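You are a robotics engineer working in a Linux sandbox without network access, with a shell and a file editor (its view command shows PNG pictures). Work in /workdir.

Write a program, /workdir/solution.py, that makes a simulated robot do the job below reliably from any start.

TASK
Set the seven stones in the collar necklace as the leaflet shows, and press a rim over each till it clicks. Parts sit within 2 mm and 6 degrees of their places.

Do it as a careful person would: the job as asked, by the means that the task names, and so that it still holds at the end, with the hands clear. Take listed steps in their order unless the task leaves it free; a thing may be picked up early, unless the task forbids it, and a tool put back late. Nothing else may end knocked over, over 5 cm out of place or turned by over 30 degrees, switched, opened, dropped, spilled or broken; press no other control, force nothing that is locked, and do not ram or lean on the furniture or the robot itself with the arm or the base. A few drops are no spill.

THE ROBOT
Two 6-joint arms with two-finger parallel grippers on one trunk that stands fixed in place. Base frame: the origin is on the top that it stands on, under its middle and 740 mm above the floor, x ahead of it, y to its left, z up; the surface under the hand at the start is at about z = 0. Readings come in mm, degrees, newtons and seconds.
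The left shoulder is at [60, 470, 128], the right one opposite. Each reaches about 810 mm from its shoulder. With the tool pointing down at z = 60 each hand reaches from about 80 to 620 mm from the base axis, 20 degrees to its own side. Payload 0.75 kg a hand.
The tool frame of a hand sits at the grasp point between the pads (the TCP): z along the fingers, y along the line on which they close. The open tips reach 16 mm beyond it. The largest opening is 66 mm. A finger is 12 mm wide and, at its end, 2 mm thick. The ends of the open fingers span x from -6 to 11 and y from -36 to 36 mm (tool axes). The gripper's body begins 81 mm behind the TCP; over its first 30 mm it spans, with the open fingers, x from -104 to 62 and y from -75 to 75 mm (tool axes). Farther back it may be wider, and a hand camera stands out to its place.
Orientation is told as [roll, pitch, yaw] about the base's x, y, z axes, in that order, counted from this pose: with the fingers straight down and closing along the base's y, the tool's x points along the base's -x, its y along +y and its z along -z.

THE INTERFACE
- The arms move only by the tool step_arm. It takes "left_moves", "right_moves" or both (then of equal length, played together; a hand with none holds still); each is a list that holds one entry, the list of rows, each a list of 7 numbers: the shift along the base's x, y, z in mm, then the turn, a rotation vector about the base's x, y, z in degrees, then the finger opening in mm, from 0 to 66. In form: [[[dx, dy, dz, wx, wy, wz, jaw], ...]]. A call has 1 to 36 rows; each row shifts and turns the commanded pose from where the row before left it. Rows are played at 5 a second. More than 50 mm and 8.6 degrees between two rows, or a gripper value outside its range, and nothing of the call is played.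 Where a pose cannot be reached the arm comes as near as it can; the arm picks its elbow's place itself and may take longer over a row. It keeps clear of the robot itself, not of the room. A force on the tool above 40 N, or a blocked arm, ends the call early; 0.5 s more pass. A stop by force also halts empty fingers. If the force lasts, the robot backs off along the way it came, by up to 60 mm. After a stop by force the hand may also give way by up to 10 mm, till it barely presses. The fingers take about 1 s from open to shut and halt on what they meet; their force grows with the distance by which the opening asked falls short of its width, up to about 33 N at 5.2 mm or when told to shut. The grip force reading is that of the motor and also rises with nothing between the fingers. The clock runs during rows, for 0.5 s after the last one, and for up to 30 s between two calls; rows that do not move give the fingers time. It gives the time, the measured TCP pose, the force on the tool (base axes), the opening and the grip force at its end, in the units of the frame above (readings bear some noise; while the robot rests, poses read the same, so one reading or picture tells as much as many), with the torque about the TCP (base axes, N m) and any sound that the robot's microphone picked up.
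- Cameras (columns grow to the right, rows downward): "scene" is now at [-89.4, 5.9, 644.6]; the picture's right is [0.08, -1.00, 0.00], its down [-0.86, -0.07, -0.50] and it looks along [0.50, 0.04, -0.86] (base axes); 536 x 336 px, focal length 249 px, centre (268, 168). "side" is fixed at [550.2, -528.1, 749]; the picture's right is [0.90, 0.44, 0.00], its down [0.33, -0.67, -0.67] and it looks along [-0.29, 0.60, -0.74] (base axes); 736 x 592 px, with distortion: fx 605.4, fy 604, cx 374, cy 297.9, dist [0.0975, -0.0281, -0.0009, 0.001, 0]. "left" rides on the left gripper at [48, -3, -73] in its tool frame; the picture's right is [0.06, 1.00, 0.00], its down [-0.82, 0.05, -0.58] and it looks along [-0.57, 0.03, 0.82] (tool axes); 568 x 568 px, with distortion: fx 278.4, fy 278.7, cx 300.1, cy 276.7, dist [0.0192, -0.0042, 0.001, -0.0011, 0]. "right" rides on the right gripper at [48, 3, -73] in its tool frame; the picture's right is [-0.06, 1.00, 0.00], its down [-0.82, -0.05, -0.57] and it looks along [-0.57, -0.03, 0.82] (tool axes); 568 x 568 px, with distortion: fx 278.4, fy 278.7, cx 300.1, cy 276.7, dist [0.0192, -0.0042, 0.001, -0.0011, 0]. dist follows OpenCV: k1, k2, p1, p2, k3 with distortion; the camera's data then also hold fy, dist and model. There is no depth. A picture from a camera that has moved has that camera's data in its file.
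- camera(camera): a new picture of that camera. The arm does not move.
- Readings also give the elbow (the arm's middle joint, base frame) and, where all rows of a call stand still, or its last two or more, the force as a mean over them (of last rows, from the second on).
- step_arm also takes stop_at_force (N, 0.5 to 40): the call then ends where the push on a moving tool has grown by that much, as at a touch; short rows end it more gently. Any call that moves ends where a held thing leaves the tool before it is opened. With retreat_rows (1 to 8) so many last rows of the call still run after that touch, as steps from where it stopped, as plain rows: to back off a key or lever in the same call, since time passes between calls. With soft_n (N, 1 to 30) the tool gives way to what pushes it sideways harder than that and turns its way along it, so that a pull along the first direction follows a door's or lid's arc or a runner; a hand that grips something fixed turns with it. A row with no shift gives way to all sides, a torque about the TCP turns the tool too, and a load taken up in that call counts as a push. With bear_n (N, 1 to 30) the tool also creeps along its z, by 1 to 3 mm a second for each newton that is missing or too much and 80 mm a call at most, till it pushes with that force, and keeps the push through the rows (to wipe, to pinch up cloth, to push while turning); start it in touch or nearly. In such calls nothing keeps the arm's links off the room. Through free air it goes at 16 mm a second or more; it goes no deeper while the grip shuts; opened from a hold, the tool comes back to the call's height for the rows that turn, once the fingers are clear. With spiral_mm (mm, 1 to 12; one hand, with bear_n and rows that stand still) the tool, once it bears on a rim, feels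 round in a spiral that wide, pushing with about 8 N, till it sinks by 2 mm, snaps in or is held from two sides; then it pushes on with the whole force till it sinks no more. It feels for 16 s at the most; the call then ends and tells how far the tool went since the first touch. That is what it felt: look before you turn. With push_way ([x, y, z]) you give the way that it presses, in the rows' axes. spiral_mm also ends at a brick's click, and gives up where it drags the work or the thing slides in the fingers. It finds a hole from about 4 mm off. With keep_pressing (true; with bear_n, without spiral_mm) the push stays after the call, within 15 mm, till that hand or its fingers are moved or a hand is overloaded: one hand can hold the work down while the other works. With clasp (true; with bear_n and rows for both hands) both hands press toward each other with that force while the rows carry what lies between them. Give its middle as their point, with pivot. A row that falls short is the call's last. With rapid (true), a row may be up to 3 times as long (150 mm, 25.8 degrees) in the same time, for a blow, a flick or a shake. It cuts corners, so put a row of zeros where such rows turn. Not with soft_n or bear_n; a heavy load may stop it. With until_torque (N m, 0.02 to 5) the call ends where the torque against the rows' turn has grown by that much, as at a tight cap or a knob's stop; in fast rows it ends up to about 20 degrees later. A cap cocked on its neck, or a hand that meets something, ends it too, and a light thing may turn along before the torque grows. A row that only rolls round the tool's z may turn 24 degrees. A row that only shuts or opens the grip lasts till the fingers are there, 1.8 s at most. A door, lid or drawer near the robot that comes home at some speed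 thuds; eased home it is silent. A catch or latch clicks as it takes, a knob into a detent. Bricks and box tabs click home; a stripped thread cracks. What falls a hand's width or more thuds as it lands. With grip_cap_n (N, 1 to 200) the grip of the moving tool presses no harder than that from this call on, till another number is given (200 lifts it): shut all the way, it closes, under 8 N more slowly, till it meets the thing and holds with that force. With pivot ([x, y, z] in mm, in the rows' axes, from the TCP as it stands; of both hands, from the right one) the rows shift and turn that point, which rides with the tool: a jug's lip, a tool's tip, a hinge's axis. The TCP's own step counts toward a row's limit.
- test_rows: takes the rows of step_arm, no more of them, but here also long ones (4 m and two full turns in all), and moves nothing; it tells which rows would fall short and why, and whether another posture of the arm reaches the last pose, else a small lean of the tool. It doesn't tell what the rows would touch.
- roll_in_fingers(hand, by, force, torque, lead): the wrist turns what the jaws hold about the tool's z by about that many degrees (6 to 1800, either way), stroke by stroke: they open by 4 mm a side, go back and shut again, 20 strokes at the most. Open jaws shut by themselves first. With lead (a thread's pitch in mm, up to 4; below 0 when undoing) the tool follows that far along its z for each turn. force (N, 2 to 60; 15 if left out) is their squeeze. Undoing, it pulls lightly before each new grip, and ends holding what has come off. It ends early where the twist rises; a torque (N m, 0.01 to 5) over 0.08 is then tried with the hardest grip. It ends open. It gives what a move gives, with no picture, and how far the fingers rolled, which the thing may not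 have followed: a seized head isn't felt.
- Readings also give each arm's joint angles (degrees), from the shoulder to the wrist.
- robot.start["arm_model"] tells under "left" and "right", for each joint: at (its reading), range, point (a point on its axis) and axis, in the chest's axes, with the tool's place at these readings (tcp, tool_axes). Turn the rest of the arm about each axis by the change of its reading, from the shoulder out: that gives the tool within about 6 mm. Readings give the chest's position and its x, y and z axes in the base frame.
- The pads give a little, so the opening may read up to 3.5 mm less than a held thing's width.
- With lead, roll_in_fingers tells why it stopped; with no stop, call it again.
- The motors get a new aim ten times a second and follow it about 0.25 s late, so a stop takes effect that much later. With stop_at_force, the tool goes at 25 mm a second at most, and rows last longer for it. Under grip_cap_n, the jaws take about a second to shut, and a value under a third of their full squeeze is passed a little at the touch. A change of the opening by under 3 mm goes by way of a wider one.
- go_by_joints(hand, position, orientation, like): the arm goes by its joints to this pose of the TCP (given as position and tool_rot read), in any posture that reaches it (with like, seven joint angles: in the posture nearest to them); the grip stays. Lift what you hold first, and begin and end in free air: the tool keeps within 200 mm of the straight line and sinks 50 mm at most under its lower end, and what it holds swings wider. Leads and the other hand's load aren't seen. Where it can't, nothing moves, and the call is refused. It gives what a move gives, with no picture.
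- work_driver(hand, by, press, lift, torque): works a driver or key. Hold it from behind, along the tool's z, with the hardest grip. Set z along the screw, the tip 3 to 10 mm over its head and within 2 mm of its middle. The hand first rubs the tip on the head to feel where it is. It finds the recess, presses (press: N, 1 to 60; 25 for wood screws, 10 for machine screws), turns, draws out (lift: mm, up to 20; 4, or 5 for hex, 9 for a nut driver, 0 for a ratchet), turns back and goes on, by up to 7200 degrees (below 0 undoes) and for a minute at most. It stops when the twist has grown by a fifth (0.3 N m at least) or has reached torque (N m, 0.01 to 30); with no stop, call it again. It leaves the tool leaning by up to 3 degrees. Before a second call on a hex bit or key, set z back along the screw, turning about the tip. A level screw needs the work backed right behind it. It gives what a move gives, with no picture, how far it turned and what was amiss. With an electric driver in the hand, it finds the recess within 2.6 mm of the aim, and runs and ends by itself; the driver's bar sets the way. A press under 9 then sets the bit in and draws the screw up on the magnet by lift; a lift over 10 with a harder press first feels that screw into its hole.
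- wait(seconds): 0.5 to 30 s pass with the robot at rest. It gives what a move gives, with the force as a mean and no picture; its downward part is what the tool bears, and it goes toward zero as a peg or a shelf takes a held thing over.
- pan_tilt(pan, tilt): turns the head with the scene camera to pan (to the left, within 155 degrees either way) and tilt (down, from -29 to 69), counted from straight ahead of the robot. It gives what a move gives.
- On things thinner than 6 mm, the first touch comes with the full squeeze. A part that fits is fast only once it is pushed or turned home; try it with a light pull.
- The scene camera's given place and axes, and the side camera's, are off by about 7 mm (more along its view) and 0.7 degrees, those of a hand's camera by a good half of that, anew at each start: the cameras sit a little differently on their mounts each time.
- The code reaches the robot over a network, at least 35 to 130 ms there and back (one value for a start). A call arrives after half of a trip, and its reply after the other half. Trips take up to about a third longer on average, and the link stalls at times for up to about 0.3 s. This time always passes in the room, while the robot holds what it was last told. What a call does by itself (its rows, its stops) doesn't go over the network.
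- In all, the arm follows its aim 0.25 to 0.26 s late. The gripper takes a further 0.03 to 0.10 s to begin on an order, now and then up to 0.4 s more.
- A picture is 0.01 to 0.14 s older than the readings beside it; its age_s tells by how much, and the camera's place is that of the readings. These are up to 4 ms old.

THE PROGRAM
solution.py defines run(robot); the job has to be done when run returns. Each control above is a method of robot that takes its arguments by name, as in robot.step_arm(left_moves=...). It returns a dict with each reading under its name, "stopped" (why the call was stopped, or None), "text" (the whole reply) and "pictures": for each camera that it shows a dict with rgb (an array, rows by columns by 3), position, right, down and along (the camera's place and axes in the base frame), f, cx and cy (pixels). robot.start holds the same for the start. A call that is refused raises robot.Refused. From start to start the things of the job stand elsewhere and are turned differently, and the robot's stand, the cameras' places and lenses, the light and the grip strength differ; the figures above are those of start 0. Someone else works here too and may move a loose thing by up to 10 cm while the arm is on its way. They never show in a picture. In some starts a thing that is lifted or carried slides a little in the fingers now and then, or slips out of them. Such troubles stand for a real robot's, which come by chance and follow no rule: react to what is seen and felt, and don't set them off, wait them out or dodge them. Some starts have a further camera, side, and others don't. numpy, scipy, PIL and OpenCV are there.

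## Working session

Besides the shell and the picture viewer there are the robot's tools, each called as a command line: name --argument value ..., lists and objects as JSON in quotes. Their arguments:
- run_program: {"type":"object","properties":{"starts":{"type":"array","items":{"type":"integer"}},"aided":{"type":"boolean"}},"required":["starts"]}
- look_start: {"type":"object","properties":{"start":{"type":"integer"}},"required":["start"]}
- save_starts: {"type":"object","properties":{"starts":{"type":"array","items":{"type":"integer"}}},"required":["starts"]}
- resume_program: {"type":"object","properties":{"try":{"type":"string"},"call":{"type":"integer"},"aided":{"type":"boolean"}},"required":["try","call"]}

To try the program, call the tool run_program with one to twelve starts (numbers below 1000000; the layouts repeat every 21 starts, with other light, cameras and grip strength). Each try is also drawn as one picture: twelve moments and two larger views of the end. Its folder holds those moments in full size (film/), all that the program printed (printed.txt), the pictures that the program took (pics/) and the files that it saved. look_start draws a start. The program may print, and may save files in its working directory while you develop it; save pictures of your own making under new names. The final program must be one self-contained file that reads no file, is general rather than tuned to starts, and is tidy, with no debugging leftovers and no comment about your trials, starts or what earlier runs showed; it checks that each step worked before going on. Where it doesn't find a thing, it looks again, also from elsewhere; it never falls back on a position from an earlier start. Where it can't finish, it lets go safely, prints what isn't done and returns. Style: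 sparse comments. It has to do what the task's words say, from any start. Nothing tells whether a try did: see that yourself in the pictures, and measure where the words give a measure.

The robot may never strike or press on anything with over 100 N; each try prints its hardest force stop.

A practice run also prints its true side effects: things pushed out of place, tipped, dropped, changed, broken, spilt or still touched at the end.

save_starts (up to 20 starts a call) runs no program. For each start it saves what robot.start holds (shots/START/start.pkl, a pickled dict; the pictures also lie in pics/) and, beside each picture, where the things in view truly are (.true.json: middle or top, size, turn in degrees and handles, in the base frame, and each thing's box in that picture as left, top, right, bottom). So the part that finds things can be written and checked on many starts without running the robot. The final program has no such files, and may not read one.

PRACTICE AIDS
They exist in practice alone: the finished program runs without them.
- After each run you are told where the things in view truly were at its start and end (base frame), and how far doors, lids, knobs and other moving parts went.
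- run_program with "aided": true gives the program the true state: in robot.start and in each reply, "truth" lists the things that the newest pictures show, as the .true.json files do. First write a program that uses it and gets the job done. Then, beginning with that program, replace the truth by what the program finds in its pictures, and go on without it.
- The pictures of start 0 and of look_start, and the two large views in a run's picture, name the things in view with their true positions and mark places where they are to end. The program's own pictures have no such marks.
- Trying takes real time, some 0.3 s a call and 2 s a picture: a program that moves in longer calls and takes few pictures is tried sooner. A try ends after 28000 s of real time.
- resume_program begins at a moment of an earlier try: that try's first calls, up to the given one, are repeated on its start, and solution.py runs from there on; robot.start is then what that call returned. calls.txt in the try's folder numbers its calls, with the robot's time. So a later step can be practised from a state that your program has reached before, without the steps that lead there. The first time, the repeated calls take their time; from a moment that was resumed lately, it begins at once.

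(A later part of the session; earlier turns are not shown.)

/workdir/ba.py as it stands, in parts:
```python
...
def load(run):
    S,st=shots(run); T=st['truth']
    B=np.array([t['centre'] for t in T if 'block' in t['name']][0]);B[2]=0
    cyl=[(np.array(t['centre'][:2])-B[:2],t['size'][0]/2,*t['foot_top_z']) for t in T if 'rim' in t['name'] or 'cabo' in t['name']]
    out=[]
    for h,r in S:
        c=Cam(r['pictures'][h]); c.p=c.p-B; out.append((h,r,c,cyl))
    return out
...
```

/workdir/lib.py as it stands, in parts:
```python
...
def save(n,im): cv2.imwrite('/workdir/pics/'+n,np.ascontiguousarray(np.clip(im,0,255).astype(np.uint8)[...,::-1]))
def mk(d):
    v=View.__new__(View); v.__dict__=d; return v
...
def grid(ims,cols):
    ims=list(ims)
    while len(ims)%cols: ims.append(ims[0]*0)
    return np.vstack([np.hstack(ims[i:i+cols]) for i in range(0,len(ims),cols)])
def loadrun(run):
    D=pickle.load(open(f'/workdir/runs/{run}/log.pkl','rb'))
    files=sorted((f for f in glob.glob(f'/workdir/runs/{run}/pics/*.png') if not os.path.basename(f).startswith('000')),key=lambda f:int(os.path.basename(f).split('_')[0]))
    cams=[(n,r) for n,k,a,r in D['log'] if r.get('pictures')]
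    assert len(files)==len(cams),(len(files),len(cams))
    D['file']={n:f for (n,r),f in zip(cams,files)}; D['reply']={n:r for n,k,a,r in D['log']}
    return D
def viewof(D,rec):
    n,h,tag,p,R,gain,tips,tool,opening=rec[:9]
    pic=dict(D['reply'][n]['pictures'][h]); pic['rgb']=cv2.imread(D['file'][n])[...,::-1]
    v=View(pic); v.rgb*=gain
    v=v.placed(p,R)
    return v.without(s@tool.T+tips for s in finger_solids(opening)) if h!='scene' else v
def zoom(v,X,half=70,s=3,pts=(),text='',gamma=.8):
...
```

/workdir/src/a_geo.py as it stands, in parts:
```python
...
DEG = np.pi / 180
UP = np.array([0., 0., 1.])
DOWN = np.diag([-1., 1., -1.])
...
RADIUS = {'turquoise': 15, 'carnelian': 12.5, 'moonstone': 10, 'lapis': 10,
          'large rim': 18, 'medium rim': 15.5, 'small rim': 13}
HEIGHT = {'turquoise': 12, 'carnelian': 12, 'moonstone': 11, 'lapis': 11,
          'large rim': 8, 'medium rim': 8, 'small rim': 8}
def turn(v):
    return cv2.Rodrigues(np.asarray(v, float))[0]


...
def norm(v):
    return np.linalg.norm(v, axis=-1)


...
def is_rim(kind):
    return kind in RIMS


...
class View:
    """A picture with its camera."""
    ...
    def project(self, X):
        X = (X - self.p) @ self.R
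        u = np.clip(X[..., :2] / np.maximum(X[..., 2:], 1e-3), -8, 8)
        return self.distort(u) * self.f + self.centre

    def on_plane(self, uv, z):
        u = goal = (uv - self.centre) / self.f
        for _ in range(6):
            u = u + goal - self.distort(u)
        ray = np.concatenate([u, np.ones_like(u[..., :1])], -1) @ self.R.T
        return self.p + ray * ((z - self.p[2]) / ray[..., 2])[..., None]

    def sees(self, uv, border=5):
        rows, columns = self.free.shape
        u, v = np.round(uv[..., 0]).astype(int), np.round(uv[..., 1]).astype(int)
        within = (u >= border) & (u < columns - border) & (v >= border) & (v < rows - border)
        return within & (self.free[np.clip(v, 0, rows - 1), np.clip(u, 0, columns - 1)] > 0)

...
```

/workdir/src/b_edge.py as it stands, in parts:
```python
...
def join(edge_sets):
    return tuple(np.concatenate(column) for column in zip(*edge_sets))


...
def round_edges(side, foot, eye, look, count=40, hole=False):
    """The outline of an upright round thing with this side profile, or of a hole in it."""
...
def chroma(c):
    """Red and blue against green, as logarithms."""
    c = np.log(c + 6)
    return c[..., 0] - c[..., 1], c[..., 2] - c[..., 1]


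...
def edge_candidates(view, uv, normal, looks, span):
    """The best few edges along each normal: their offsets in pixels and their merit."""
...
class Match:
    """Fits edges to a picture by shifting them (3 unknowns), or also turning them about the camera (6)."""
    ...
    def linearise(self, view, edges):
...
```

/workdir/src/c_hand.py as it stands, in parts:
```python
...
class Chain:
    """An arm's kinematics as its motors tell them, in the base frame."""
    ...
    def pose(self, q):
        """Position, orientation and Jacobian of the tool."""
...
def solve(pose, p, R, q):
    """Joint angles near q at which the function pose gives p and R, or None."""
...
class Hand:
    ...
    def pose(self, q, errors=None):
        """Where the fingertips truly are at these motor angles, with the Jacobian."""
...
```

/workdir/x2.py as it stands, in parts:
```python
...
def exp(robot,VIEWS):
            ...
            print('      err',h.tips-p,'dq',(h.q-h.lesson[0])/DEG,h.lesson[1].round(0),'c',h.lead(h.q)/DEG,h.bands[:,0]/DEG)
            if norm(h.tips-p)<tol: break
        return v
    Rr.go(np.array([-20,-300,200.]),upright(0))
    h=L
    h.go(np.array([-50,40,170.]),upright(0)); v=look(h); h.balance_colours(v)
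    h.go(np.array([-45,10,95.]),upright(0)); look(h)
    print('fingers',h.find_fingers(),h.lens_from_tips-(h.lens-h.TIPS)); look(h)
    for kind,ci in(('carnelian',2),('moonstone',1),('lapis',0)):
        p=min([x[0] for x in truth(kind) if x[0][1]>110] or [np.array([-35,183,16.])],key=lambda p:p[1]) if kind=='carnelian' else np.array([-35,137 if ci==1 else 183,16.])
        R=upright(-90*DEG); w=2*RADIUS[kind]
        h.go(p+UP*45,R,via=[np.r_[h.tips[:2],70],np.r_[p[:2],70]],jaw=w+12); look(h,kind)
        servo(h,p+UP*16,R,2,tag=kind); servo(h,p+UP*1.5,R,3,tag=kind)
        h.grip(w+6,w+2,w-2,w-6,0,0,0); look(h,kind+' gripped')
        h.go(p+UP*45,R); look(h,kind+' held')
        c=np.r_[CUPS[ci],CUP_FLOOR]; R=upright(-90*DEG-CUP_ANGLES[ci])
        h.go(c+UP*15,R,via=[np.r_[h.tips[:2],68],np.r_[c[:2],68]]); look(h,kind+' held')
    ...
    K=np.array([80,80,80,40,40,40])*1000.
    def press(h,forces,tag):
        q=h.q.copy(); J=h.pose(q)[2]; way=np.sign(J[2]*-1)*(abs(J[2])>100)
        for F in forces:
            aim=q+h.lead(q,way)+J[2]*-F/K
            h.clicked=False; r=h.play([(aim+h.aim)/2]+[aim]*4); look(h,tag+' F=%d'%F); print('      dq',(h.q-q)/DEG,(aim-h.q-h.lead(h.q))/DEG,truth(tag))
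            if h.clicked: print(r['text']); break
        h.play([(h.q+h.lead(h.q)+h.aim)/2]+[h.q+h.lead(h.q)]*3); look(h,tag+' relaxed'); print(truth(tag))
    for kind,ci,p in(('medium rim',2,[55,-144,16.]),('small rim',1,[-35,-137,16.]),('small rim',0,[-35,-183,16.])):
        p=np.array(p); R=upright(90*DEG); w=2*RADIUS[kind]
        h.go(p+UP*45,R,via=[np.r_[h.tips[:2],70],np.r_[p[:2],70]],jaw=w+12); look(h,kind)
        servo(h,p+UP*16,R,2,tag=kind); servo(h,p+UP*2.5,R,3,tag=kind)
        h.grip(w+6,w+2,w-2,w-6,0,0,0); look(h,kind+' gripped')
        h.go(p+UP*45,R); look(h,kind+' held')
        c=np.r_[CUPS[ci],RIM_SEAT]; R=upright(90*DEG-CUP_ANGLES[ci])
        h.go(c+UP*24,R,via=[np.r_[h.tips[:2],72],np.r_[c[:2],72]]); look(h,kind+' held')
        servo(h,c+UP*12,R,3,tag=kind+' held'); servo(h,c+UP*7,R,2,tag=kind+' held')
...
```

View /workdir/pics/a.png

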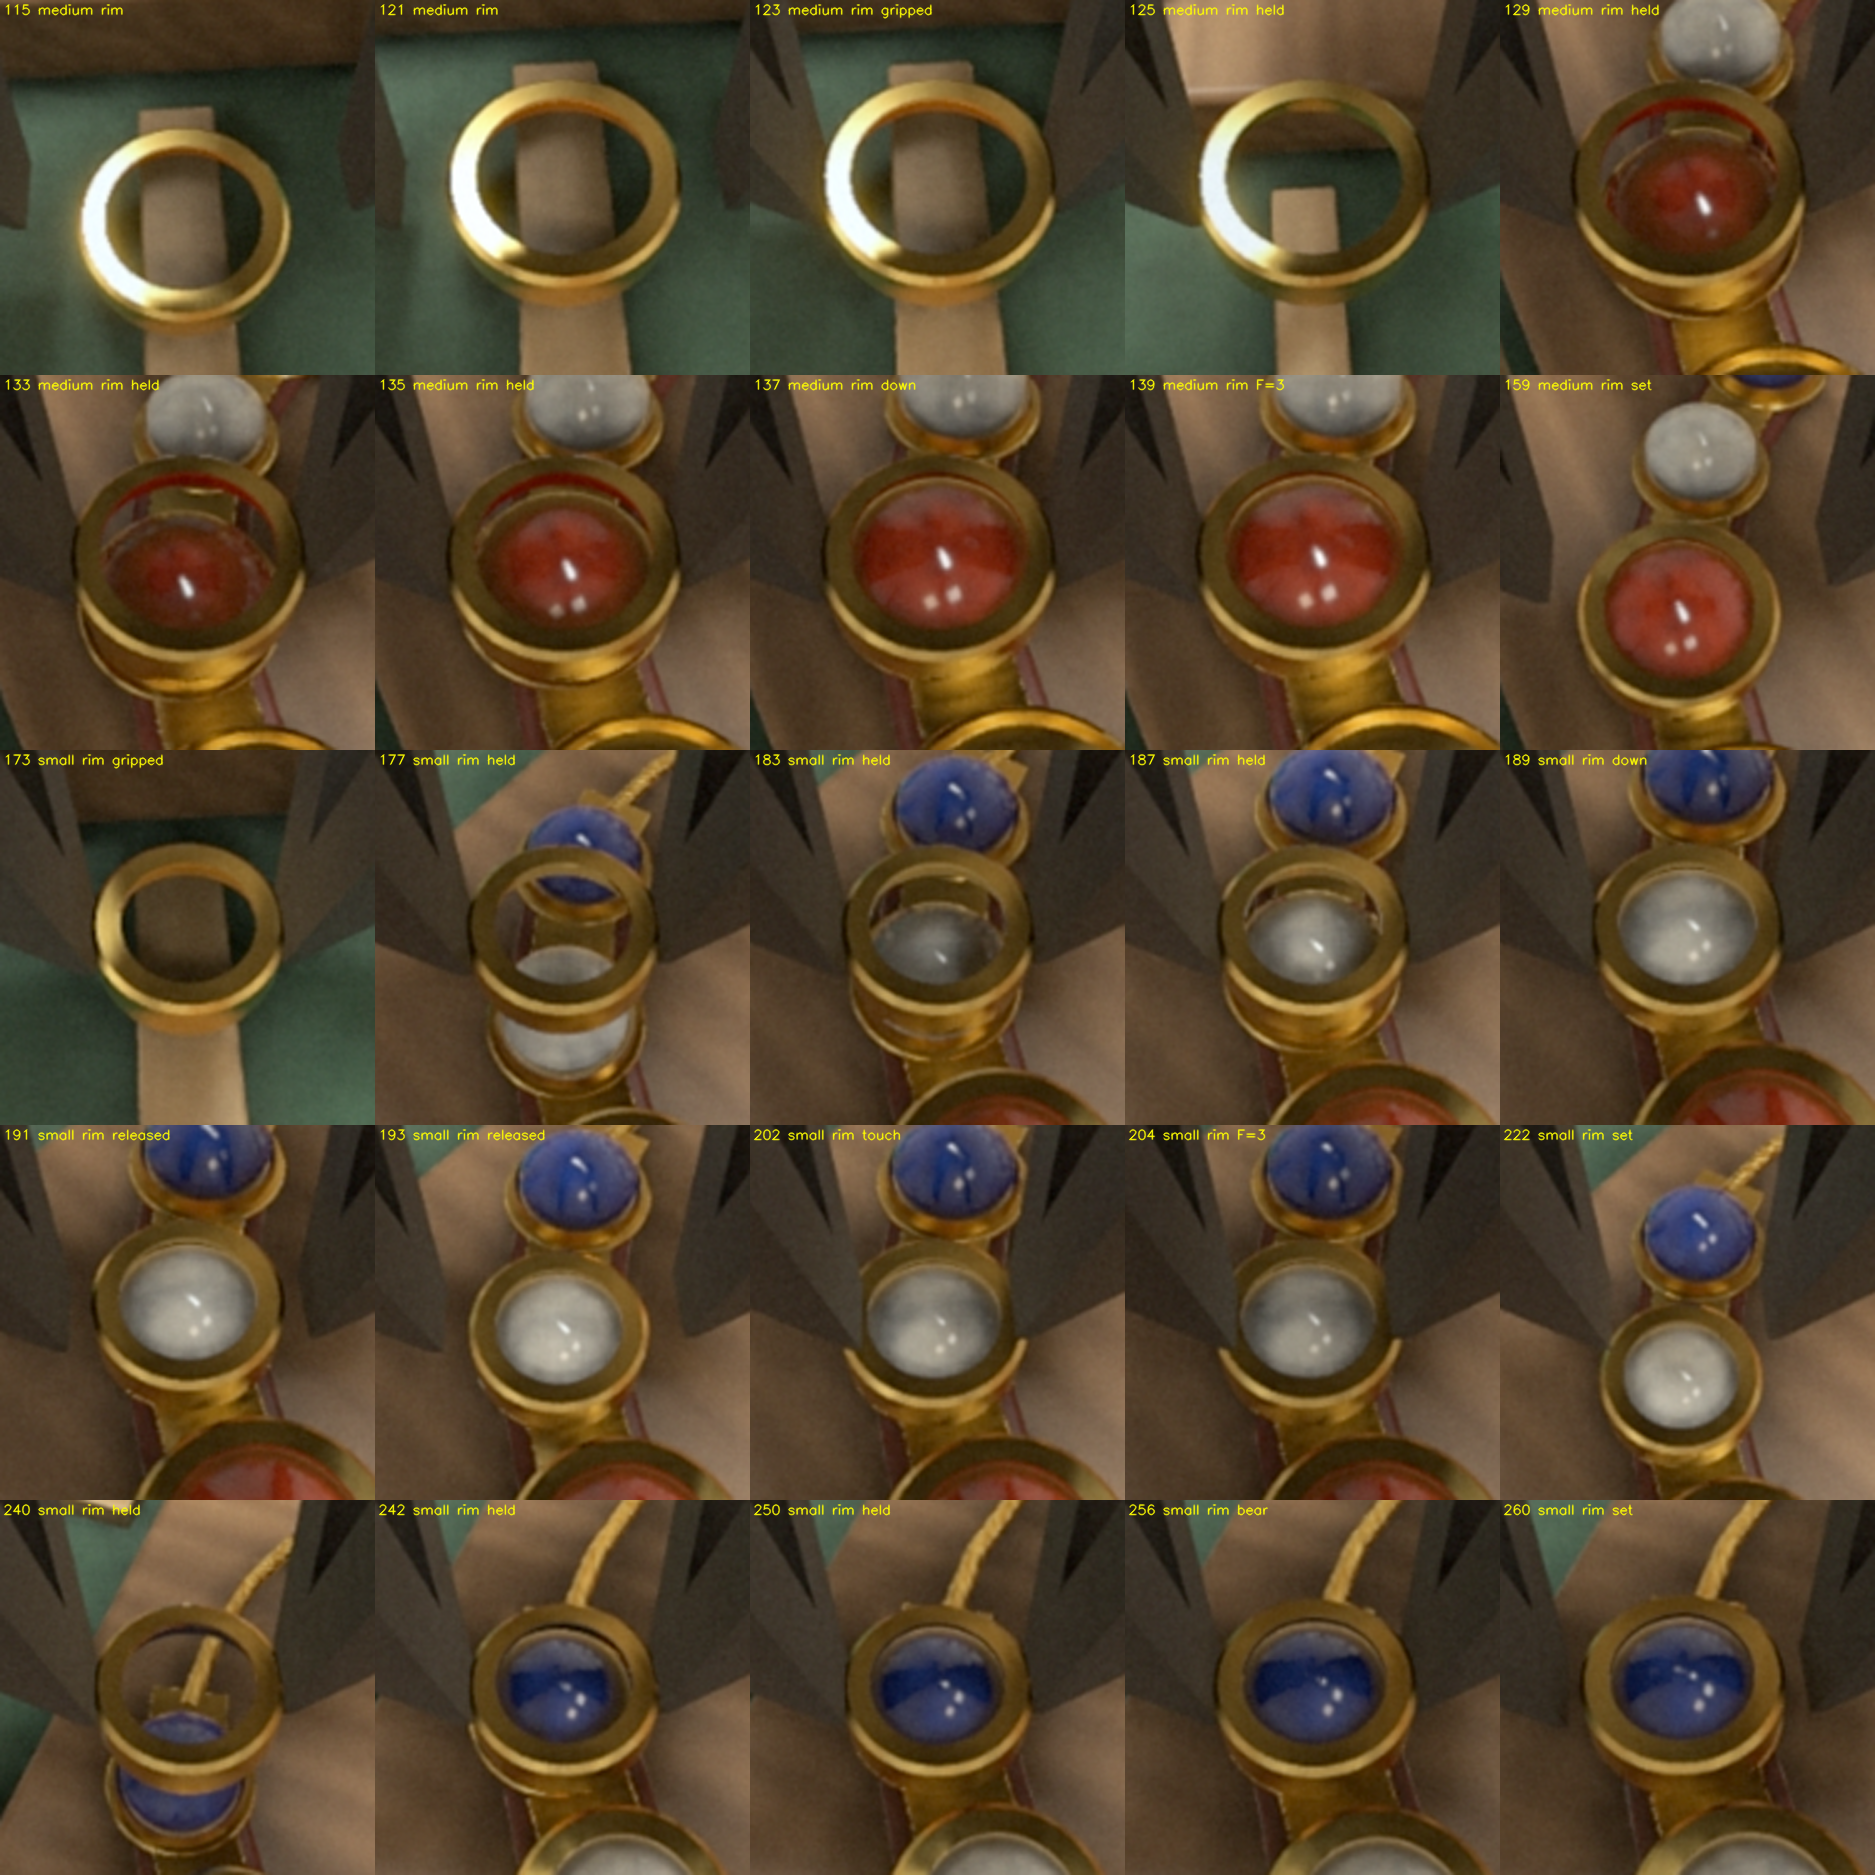

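```bash
cd /workdir && cat > t6.py <<'E'
from lib import *
D=loadrun('008_start0'); st=pickle.load(open('shots/0/start.pkl','rb'))
rot=lambda r:Rotation.from_euler('xyz',r,degrees=True).as_matrix()@DOWN
for h,lim in(('left',105),('right',136)):
    ch=Chain(st,h); p=np.array(st[h+'_position']); R=rot(st[h+'_tool_rot']); v=View(st['pictures'][h]); lens,la=R.T@(v.p-p),R.T@v.R
    q=ch.rest.copy(); rows=[]; qprev=q
    for n,k,a,r in D['log']:
        if n>lim: break
        if k=='step_arm' and h+'_moves' in a:
            P=[]
            for row in a[h+'_moves'][0]: p=p+row[:3]; R=turn(np.array(row[3:6])*DEG)@R; P.append((p,R))
            qr=solve(ch.pose,np.array(r[h+'_position']),rot(r[h+'_tool_rot']),q)
            nx=D['reply'].get(n+1,{}).get('pictures',{}).get(h)
            if nx and norm(P[-1][0]-P[-2][0])>1:
                v=View(dict(nx,rgb=np.zeros((2,2,3)))); Rc=v.R@la.T; qm=solve(ch.pose,v.p-Rc@lens,Rc,qr)
                qa=solve(ch.pose,*P[-2],qm); qc=solve(ch.pose,*P[-1],qm)
                rows.append((n,qm,qa,qc,qm-qprev,qr)); qprev=qm
            q=qr
    A=[];y=[];J_=[];N=[];DQ=[]
    for n,qm,qa,qc,dq,qr in rows:
        pp,RR,J=ch.pose(qm); Ji=np.linalg.inv(J); way=np.sign(qa-qc); lv=J[2]/300
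        G=np.zeros((6,7)); G[1,0]=lv[1];G[1,1]=lv[2];G[2,2]=lv[2];G[3,3:5]=G[4,5:7]=np.cos(qm[5]),np.sin(qm[5])
        F=np.c_[np.diag(way),np.eye(6),G,Ji[:,:3]/DEG,Ji[:,3:]@RR,Ji[:,:3]@RR/DEG]
        for j in range(6):
            if abs(dq[j])>.05*DEG and dq[j]*way[j]>0: A.append(F[j]);y.append((qa-qm)[j]/DEG);J_.append(j);N.append(n);DQ.append(abs(dq[j])/DEG)
    A,y,J_,N,DQ=map(np.array,(A,y,J_,N,DQ))
    pr=np.r_[np.full(6,1),np.full(6,.5),np.full(7,.7),np.full(3,6),np.full(3,1),np.full(3,1)]
    x=np.linalg.solve(A.T@A/.01+np.diag(1/pr**2),A.T@y/.01); res=y-A@x
    print(h,len(rows),'w',x[:6],'c',x[6:12],'g',x[12:19],'dp',x[19:22],'dr',x[22:25],x[25:])
    print(' res',[round(res[J_==j].std(),3) for j in range(6)],'n',[int((J_==j).sum()) for j in range(6)])
    sg=A[np.arange(len(A)),J_]
    for lo,hi in((0,.15),(.15,.4),(.4,1.5),(1.5,5),(5,500)):
        print('  dq',lo,hi,[('%.2f+-%.2f(%d)'%((res*sg)[k].mean(),(res*sg)[k].std(),k.sum()) if k.sum()>1 else '-') for j in range(6) for k in[(J_==j)&(DQ>lo)&(DQ<=hi)]])
    print(' read-pic',np.std([(r[5]-r[1])/DEG for r in rows[3:]],0))
    for n in sorted(set(N))[:30]: print('   ',n,' '.join('%6.2f'%res[(N==n)&(J_==j)][0] if((N==n)&(J_==j)).any() else '     .' for j in range(6)),'   ',[r[4]/DEG for r in rows if r[0]==n][0])
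E
python t6.py; ls -l --time-style=full-iso runs/008_start0/pics/*.png | awk '{print $7,$9}' | sed -n '5,8p;100,103p'
```

```text
left 40 w [0.08 1.05 0.42 0.11 0.12 0.1 ] c [ 0.16 -1.12 -0.34 -0.1   0.22  0.04] g [ 0.44 -0.03 -0.09  0.17 -0.12 -0.06 -0.15] dp [ 1.17 -1.4  -9.25] dr [-0.89  0.86 -0.14] [ 0.58  0.68 -0.07]
 res [np.float64(0.064), np.float64(0.108), np.float64(0.177), np.float64(0.076), np.float64(0.107), np.float64(0.142)] n [23, 29, 35, 25, 33, 31]
  dq 0 0.15 ['0.00+-0.03(9)', '0.09+-0.02(5)', '0.02+-0.12(3)', '0.01+-0.09(13)', '-0.01+-0.04(3)', '0.02+-0.11(7)']
  dq 0.15 0.4 ['-0.06+-0.04(5)', '0.01+-0.12(6)', '0.04+-0.15(9)', '-0.01+-0.07(9)', '-0.07+-0.12(7)', '0.01+-0.14(13)']
  dq 0.4 1.5 ['0.01+-0.09(2)', '-0.06+-0.08(6)', '-0.06+-0.21(9)', '-', '0.00+-0.12(5)', '-0.16+-0.11(4)']
  dq 1.5 5 ['-', '-0.03+-0.10(7)', '0.06+-0.16(10)', '0.03+-0.01(2)', '0.02+-0.10(8)', '-']
  dq 5 500 ['0.04+-0.07(7)', '0.02+-0.12(5)', '-0.10+-0.15(4)', '-', '0.03+-0.08(10)', '0.06+-0.12(7)']
 read-pic [0.04 0.05 0.08 0.03 0.06 0.05]
    2  -0.01  -0.08   0.29  -0.06      .   0.07     [ 18.2   25.21 -18.6   -0.28  -6.28  19.59]
    4  -0.09   0.24  -0.21   0.04  -0.02  -0.16     [ 1.39  8.59 -1.28 -1.   -6.18  0.61]
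    11  -0.05      .   0.11   0.02   0.02  -0.24     [ -18.23  -11.35   25.71    1.53  -13.86 -108.69]
    13      .  -0.12   0.18  -0.05  -0.07   0.16     [-0.2   1.53  3.37 -1.64 -5.64  0.34]
    15   0.10      .   0.03      .  -0.00   0.02     [ 0.59 -0.04  0.22  0.01 -0.18  0.53]
    17   0.01   0.03  -0.28   0.11   0.17  -0.23     [ 0.12  1.01  1.39 -0.22 -2.47  0.21]
    19      .      .  -0.09      .  -0.01  -0.16     [ 0.02  0.03 -0.27  0.03  0.1  -0.23]
    21      .      .  -0.19   0.11  -0.10  -0.12     [-0.01  0.02 -0.06  0.05  0.15  0.12]
    25   0.02  -0.04  -0.00  -0.11   0.13   0.15     [-0.08 -2.86 -4.04  0.09  6.73 -0.25]
    27   0.16   0.01      .      .      .   0.02     [ 19.58   7.39 -10.54   0.01   3.51  -5.14]
    29   0.01  -0.09   0.02      .   0.08   0.05     [ 0.06 -0.22  2.21  0.01 -2.13 -0.21]
    31      .      .   0.43   0.06  -0.25      .     [-0.01  0.01 -0.54 -0.12  0.28  0.01]
    33      .  -0.10   0.40  -0.07      .  -0.07     [ 0.01 -0.08  0.24  0.2  -0.01  0.25]
    35      .      .   0.02  -0.01  -0.01  -0.08     [-0.01  0.    0.83 -0.25 -0.88 -0.15]
    39      .   0.15  -0.40  -0.05   0.15   0.15     [ 0.05 -1.3  -1.98  0.12  3.41 -0.14]
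    41  -0.10      .  -0.05   0.08  -0.01   0.04     [ -9.09 -14.1   22.5   -0.1   -8.3   16.06]
    43  -0.07   0.03  -0.01   0.14   0.09  -0.24     [-0.09  2.66  2.18  0.19 -5.03  0.22]
    45  -0.05  -0.08   0.01      .   0.01  -0.11     [ 0.06  1.5   0.97 -0.02 -2.22 -0.37]
    47      .  -0.03   0.10   0.03   0.11      .     [-0.01 -0.23 -0.07 -0.07 -0.17 -0.  ]
    49      .  -0.17  -0.03      .  -0.06      .     [0.01 0.33 0.12 0.01 0.14 0.04]
    53      .   0.00   0.07  -0.06   0.07   0.11     [-0.01 -4.06 -3.86 -0.07  7.24  0.27]
    55   0.02  -0.10      .  -0.11      .   0.16     [  5.9   11.39 -15.5    0.1    5.43 -41.09]
    57  -0.02      .  -0.28      .  -0.08   0.19     [-0.13 -0.01  1.2   0.01 -2.38  0.12]
    59      .   0.19  -0.08  -0.02      .      .     [-0.03  0.3  -0.38  0.17 -0.02 -0.02]
    61   0.01   0.01   0.08      .  -0.12      .     [ 0.05  0.23 -0.2  -0.03  0.26  0.03]
    63      .      .  -0.06      .  -0.01      .     [ 0.01  0.01  0.5   0.01 -0.63  0.02]
    67      .   0.16  -0.21      .   0.01      .     [ 0.   -1.46 -2.07 -0.02  3.58 -0.01]
    69   0.00      .  -0.19   0.00   0.09   0.18     [ -9.39 -17.18  26.56  -0.1   -9.03  37.28]
    71  -0.08   0.12   0.04      .  -0.16  -0.20     [ 0.29  2.64  2.11 -0.03 -5.09  0.4 ]
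    73   0.02  -0.11      .      .  -0.17   0.28     [-0.19  0.36 -0.03  0.11 -0.15 -0.62]
right 15 w [0.07 0.99 0.43 0.03 0.11 0.02] c [ 0.02  0.21  0.12 -0.14 -0.98 -0.  ] g [ 0.82 -0.16  0.26  0.06  0.06  0.38  0.12] dp [ 0.81  1.18 -4.58] dr [ 1.1   0.73 -0.  ] [0.08 0.03 0.03]
 res [np.float64(0.072), np.float64(0.055), np.float64(0.162), np.float64(0.064), np.float64(0.184), np.float64(0.03)] n [9, 9, 12, 12, 13, 10]
  dq 0 0.15 ['-0.03+-0.01(2)', '-', '-0.02+-0.10(2)', '-', '-', '-']
  dq 0.15 0.4 ['0.06+-0.01(2)', '-0.06+-0.01(2)', '-', '-0.02+-0.06(9)', '-0.04+-0.15(4)', '-0.00+-0.02(3)']
  dq 0.4 1.5 ['0.03+-0.07(2)', '0.04+-0.02(3)', '-0.03+-0.15(5)', '0.05+-0.03(3)', '-0.07+-0.19(4)', '0.01+-0.03(3)']
  dq 1.5 5 ['-', '-', '0.09+-0.08(3)', '-', '-', '-']
  dq 5 500 ['-0.10+-0.03(2)', '0.01+-0.05(2)', '-', '-', '0.12+-0.18(4)', '0.00+-0.00(2)']
 read-pic [0.02 0.04 0.07 0.06 0.07 0.05]
    101   0.08      .      .  -0.03      .  -0.06     [  4.92  -6.75  29.56  -0.82 -22.59   3.76]
    103  -0.04   0.06  -0.02   0.02  -0.05   0.06     [ 0.75  6.53  2.1   1.3  -8.91  1.16]
    110   0.06      .  -0.30      .   0.14  -0.01     [ -20.17   -7.69   20.39    0.69  -10.77 -110.31]
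    112   0.05   0.02   0.14  -0.10  -0.21  -0.01     [ 0.29  1.5   2.43 -0.87 -5.65  1.1 ]
    114   0.10  -0.07   0.22  -0.03  -0.21      .     [ 0.42 -0.14  0.2  -0.18 -0.16  0.03]
    116      .   0.06  -0.04   0.03   0.01      .     [-0.01  1.1   1.27  0.16 -2.4  -0.1 ]
    118      .      .   0.11   0.09  -0.19   0.02     [ 0.01 -0.04 -0.06 -0.25  0.23  0.11]
    120      .      .      .  -0.03   0.04      .     [ 0.02 -0.03 -0.01  0.27 -0.19 -0.11]
    124  -0.02   0.07  -0.14   0.03   0.34   0.03     [ 0.12 -3.67 -3.21 -0.32  6.62  0.34]
    126  -0.13  -0.04      .   0.10      .   0.00     [ 23.98  18.52 -29.83   0.28  11.27  49.08]
    128      .   0.03  -0.00      .   0.09   0.00     [-0.02  0.67  0.84 -0.01 -1.27 -0.53]
    130      .      .  -0.08      .  -0.04  -0.03     [-0.04 -0.   -0.12 -0.02  0.44  0.33]
    132  -0.06  -0.04   0.11   0.05  -0.14   0.00     [-0.15  0.17 -0.42 -0.21  0.2  -0.16]
    134      .  -0.07   0.23  -0.13  -0.18      .     [ 0.02  0.25  0.53  0.27 -0.86 -0.01]
    136  -0.03      .  -0.23  -0.01   0.34      .     [ 0.06 -0.03  0.85 -0.2  -1.13  0.04]
00:00:00.000000000 runs/008_start0/pics/004_left.png
00:00:00.000000000 runs/008_start0/pics/007_left.png
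00:00:00.000000000 runs/008_start0/pics/009_left.png
00:00:00.000000000 runs/008_start0/pics/011_left.png
00:00:00.000000000 runs/008_start0/pics/224_right.png
00:00:00.000000000 runs/008_start0/pics/227_right.png
00:00:00.000000000 runs/008_start0/pics/229_right.png
00:00:00.000000000 runs/008_start0/pics/231_right.png
```

```bash
cd /workdir && cat > t7.py <<'E'
from lib import *
D=pickle.load(open('starts.pkl','rb'))
for i,h,v,share,hits,T in D:
    if h!='scene': continue
    v=mk(v); red,blue=chroma(cv2.GaussianBlur(v.rgb,(0,0),.6))
    m=((v.rgb.min(2)>165)&(blue>-.14)).astype(np.uint8)
    m=cv2.morphologyEx(m,cv2.MORPH_CLOSE,np.ones((3,3)))
    n,lab,stats,_=cv2.connectedComponentsWithStats(m)
    seed=v.project(np.c_[np.full(40,215.),np.linspace(-100,100,40),np.full(40,30.)]).round().astype(int)
    ls=lab[seed[:,1],seed[:,0]]; ls=ls[ls>0]
    if not len(ls): print(i,'none'); continue
    ys,xs=np.nonzero(np.isin(lab,ls)); P=v.on_plane(np.c_[xs,ys].astype(float),0)
    near=P[P[:,0]<np.percentile(P[:,0],.3)+14]
    print(i,'foot x',np.percentile(P[:,0],.3).round(),'y',near[:,1].min().round(),near[:,1].max().round())
E
python t7.py; python - <<'E'
import sys; sys.path.insert(0,'/workdir')
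from lib import *
st=pickle.load(open('/workdir/shots/0/start.pkl','rb')); v=View(st['pictures']['side']); v.p=v.p-[285,-20,0]
for uv in((441,542),(637,510),(708,211)):
    uv=np.array(uv,float); print(v.on_plane(uv,0),[v.on_plane(uv,z).round() for z in(180,200,220,240)])
E
```

```text
0 foot x 238.0 y -224.0 99.0
1 foot x 218.0 y -197.0 213.0
2 foot x 218.0 y -196.0 212.0
3 foot x 214.0 y -151.0 192.0
4 foot x 216.0 y -191.0 152.0
5 foot x 223.0 y -237.0 187.0
6 foot x 218.0 y -93.0 197.0
7 foot x 217.0 y -76.0 246.0
8 foot x 216.0 y -197.0 225.0
9 foot x 218.0 y -188.0 190.0
10 foot x 214.0 y -189.0 232.0
11 foot x 215.0 y -98.0 285.0
12 foot x 215.0 y -209.0 217.0
13 foot x 214.0 y -230.0 197.0
14 foot x 214.0 y -231.0 197.0
15 foot x 220.0 y -160.0 83.0
16 foot x 218.0 y -215.0 212.0
17 foot x 216.0 y -130.0 169.0
18 foot x 239.0 y -93.0 91.0
19 foot x 216.0 y -235.0 183.0
[ 215.18 -221.58    0.  ] [array([ 227., -290.,  180.]), array([ 229., -298.,  200.]), array([ 230., -306.,  220.]), array([ 231., -313.,  240.])]
[416.89 -75.47   0.  ] [array([ 380., -179.,  180.]), array([ 376., -191.,  200.]), array([ 372., -203.,  220.]), array([ 368., -214.,  240.])]
[428.98 569.47   0.  ] [array([390., 311., 180.]), array([385., 282., 200.]), array([381., 253., 220.]), array([377., 224., 240.])]
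```

```bash
cd /workdir && cat > t8.py <<'E'
from lib import *
from scipy.optimize import least_squares
import __main__, lib
lib.edge_likeness=lambda look,a,b: np.ones(len(a))
D=loadrun('008_start0')
def obs(v,E,span=3):
    m=Match.__new__(Match); m.shift=np.zeros(3); uv,n,J,looks=m.linearise(v,E)
    return uv,n,J,edge_candidates(v,uv,n,looks,span)
def model(kind,x,foot,eye):
    r,h=RADIUS[kind],HEIGHT[kind]
    if is_rim(kind):
        return join([round_edges(np.array([[r+x[0],0],[r+x[1],h-1.5],[r+x[2],h]]),foot,eye,'a',60),round_edges(np.array([[r+x[3],h],[r+x[3],h-x[4]]]),foot,eye,'b',60,hole=True)])
    a=np.linspace(0,np.pi/2,24)
    return round_edges(np.r_[[[r-x[0],0]],np.c_[(r+x[1])*np.cos(a)**x[3],x[2]+(h+x[4]-x[2])*np.sin(a)]],foot,eye,'a',60)
pos={'carnelian':[55,144,16.],'moonstone':[-35,137,16.],'lapis':[-35,183,16.],'medium rim':[55,-144,16.],'small rim':[-35,-137,16.]}
ims=[]
for kinds,x in((('carnelian','moonstone','lapis'),np.array([1.2,0,3.8,1,0])),(('medium rim','small rim'),np.array([0,0,-1,-4.6,1.]))):
    V=[(rec[2],viewof(D,rec),np.array(pos[rec[2]])) for rec in D['views'] if rec[2] in kinds and rec[0]<200]
    sh=np.zeros((len(V),3))
    for it in range(5):
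        O=[]
        for k,(kind,v,p) in enumerate(V):
            if it==0: sh[k]=Match(v,model(kind,x,p,v.p),np.diag([1,1,.1])**2).shift
            E=model(kind,x,p+sh[k],v.p); ok=v.sees(v.project(E[0])); uv,n,J,(t,s)=obs(v,E)
            j=(s*np.exp(-.5*(t/1.5)**2)).argmax(1); r=np.arange(len(j)); O.append((ok,uv+n*t[r,j][:,None],n,s[r,j]>.4))
        def f(z):
            d=np.c_[z[5:].reshape(-1,2),np.zeros(len(V))]
            return np.concatenate([((v.project(model(kind,z[:5],p+d[k],v.p)[0][o[0]])-o[1])*o[2]).sum(1)*o[3] for k,((kind,v,p),o) in enumerate(zip(V,O))]+[(z[:5]-x)*.5,z[5:]*3])
        s=least_squares(f,np.r_[x,sh[:,:2].ravel()],loss='cauchy',f_scale=.4,diff_step=1e-3,max_nfev=10); x=s.x[:5]; sh[:,:2]=s.x[5:].reshape(-1,2); sh[:,2]=0
    print(kinds,x,np.median(abs(s.fun)),'shift',sh[:,:2].T)
    for k in np.linspace(0,len(V)-1,8).astype(int):
        kind,v,p=V[k]; ims.append(zoom(v,p+UP*5,58,4,[(v.project(model(kind,x,p+sh[k],v.p)[0]),(255,0,255))]))
save('a.png',grid(ims,4))
E
python t8.py
```

```text
('carnelian', 'moonstone', 'lapis') [ 0.54  0.18  4.05  2.23 -1.33] 0.1736721968911623 shift [[ 0.06  0.    0.06  0.1   0.07  0.09 -0.05 -0.06 -0.06 -0.01 -0.02 -0.05 -0.01 -0.03  0.01 -0.06  0.01]
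 [-0.11 -0.52 -0.48 -0.73 -0.74 -0.72 -0.05 -0.27 -0.41 -0.31 -0.42 -0.25 -0.32 -0.37 -0.47 -0.67 -0.65]]
('medium rim', 'small rim') [-0.41 -0.8  -0.88 -4.09  0.47] 0.20743119134504379 shift [[-0.04  0.04  0.02 -0.01  0.03  0.03  0.09  0.04 -0.    0.   -0.03  0.04]
 [-0.07 -0.08 -0.11 -0.08 -0.12 -0.13  0.24  0.17  0.14  0.04  0.1   0.12]]
```

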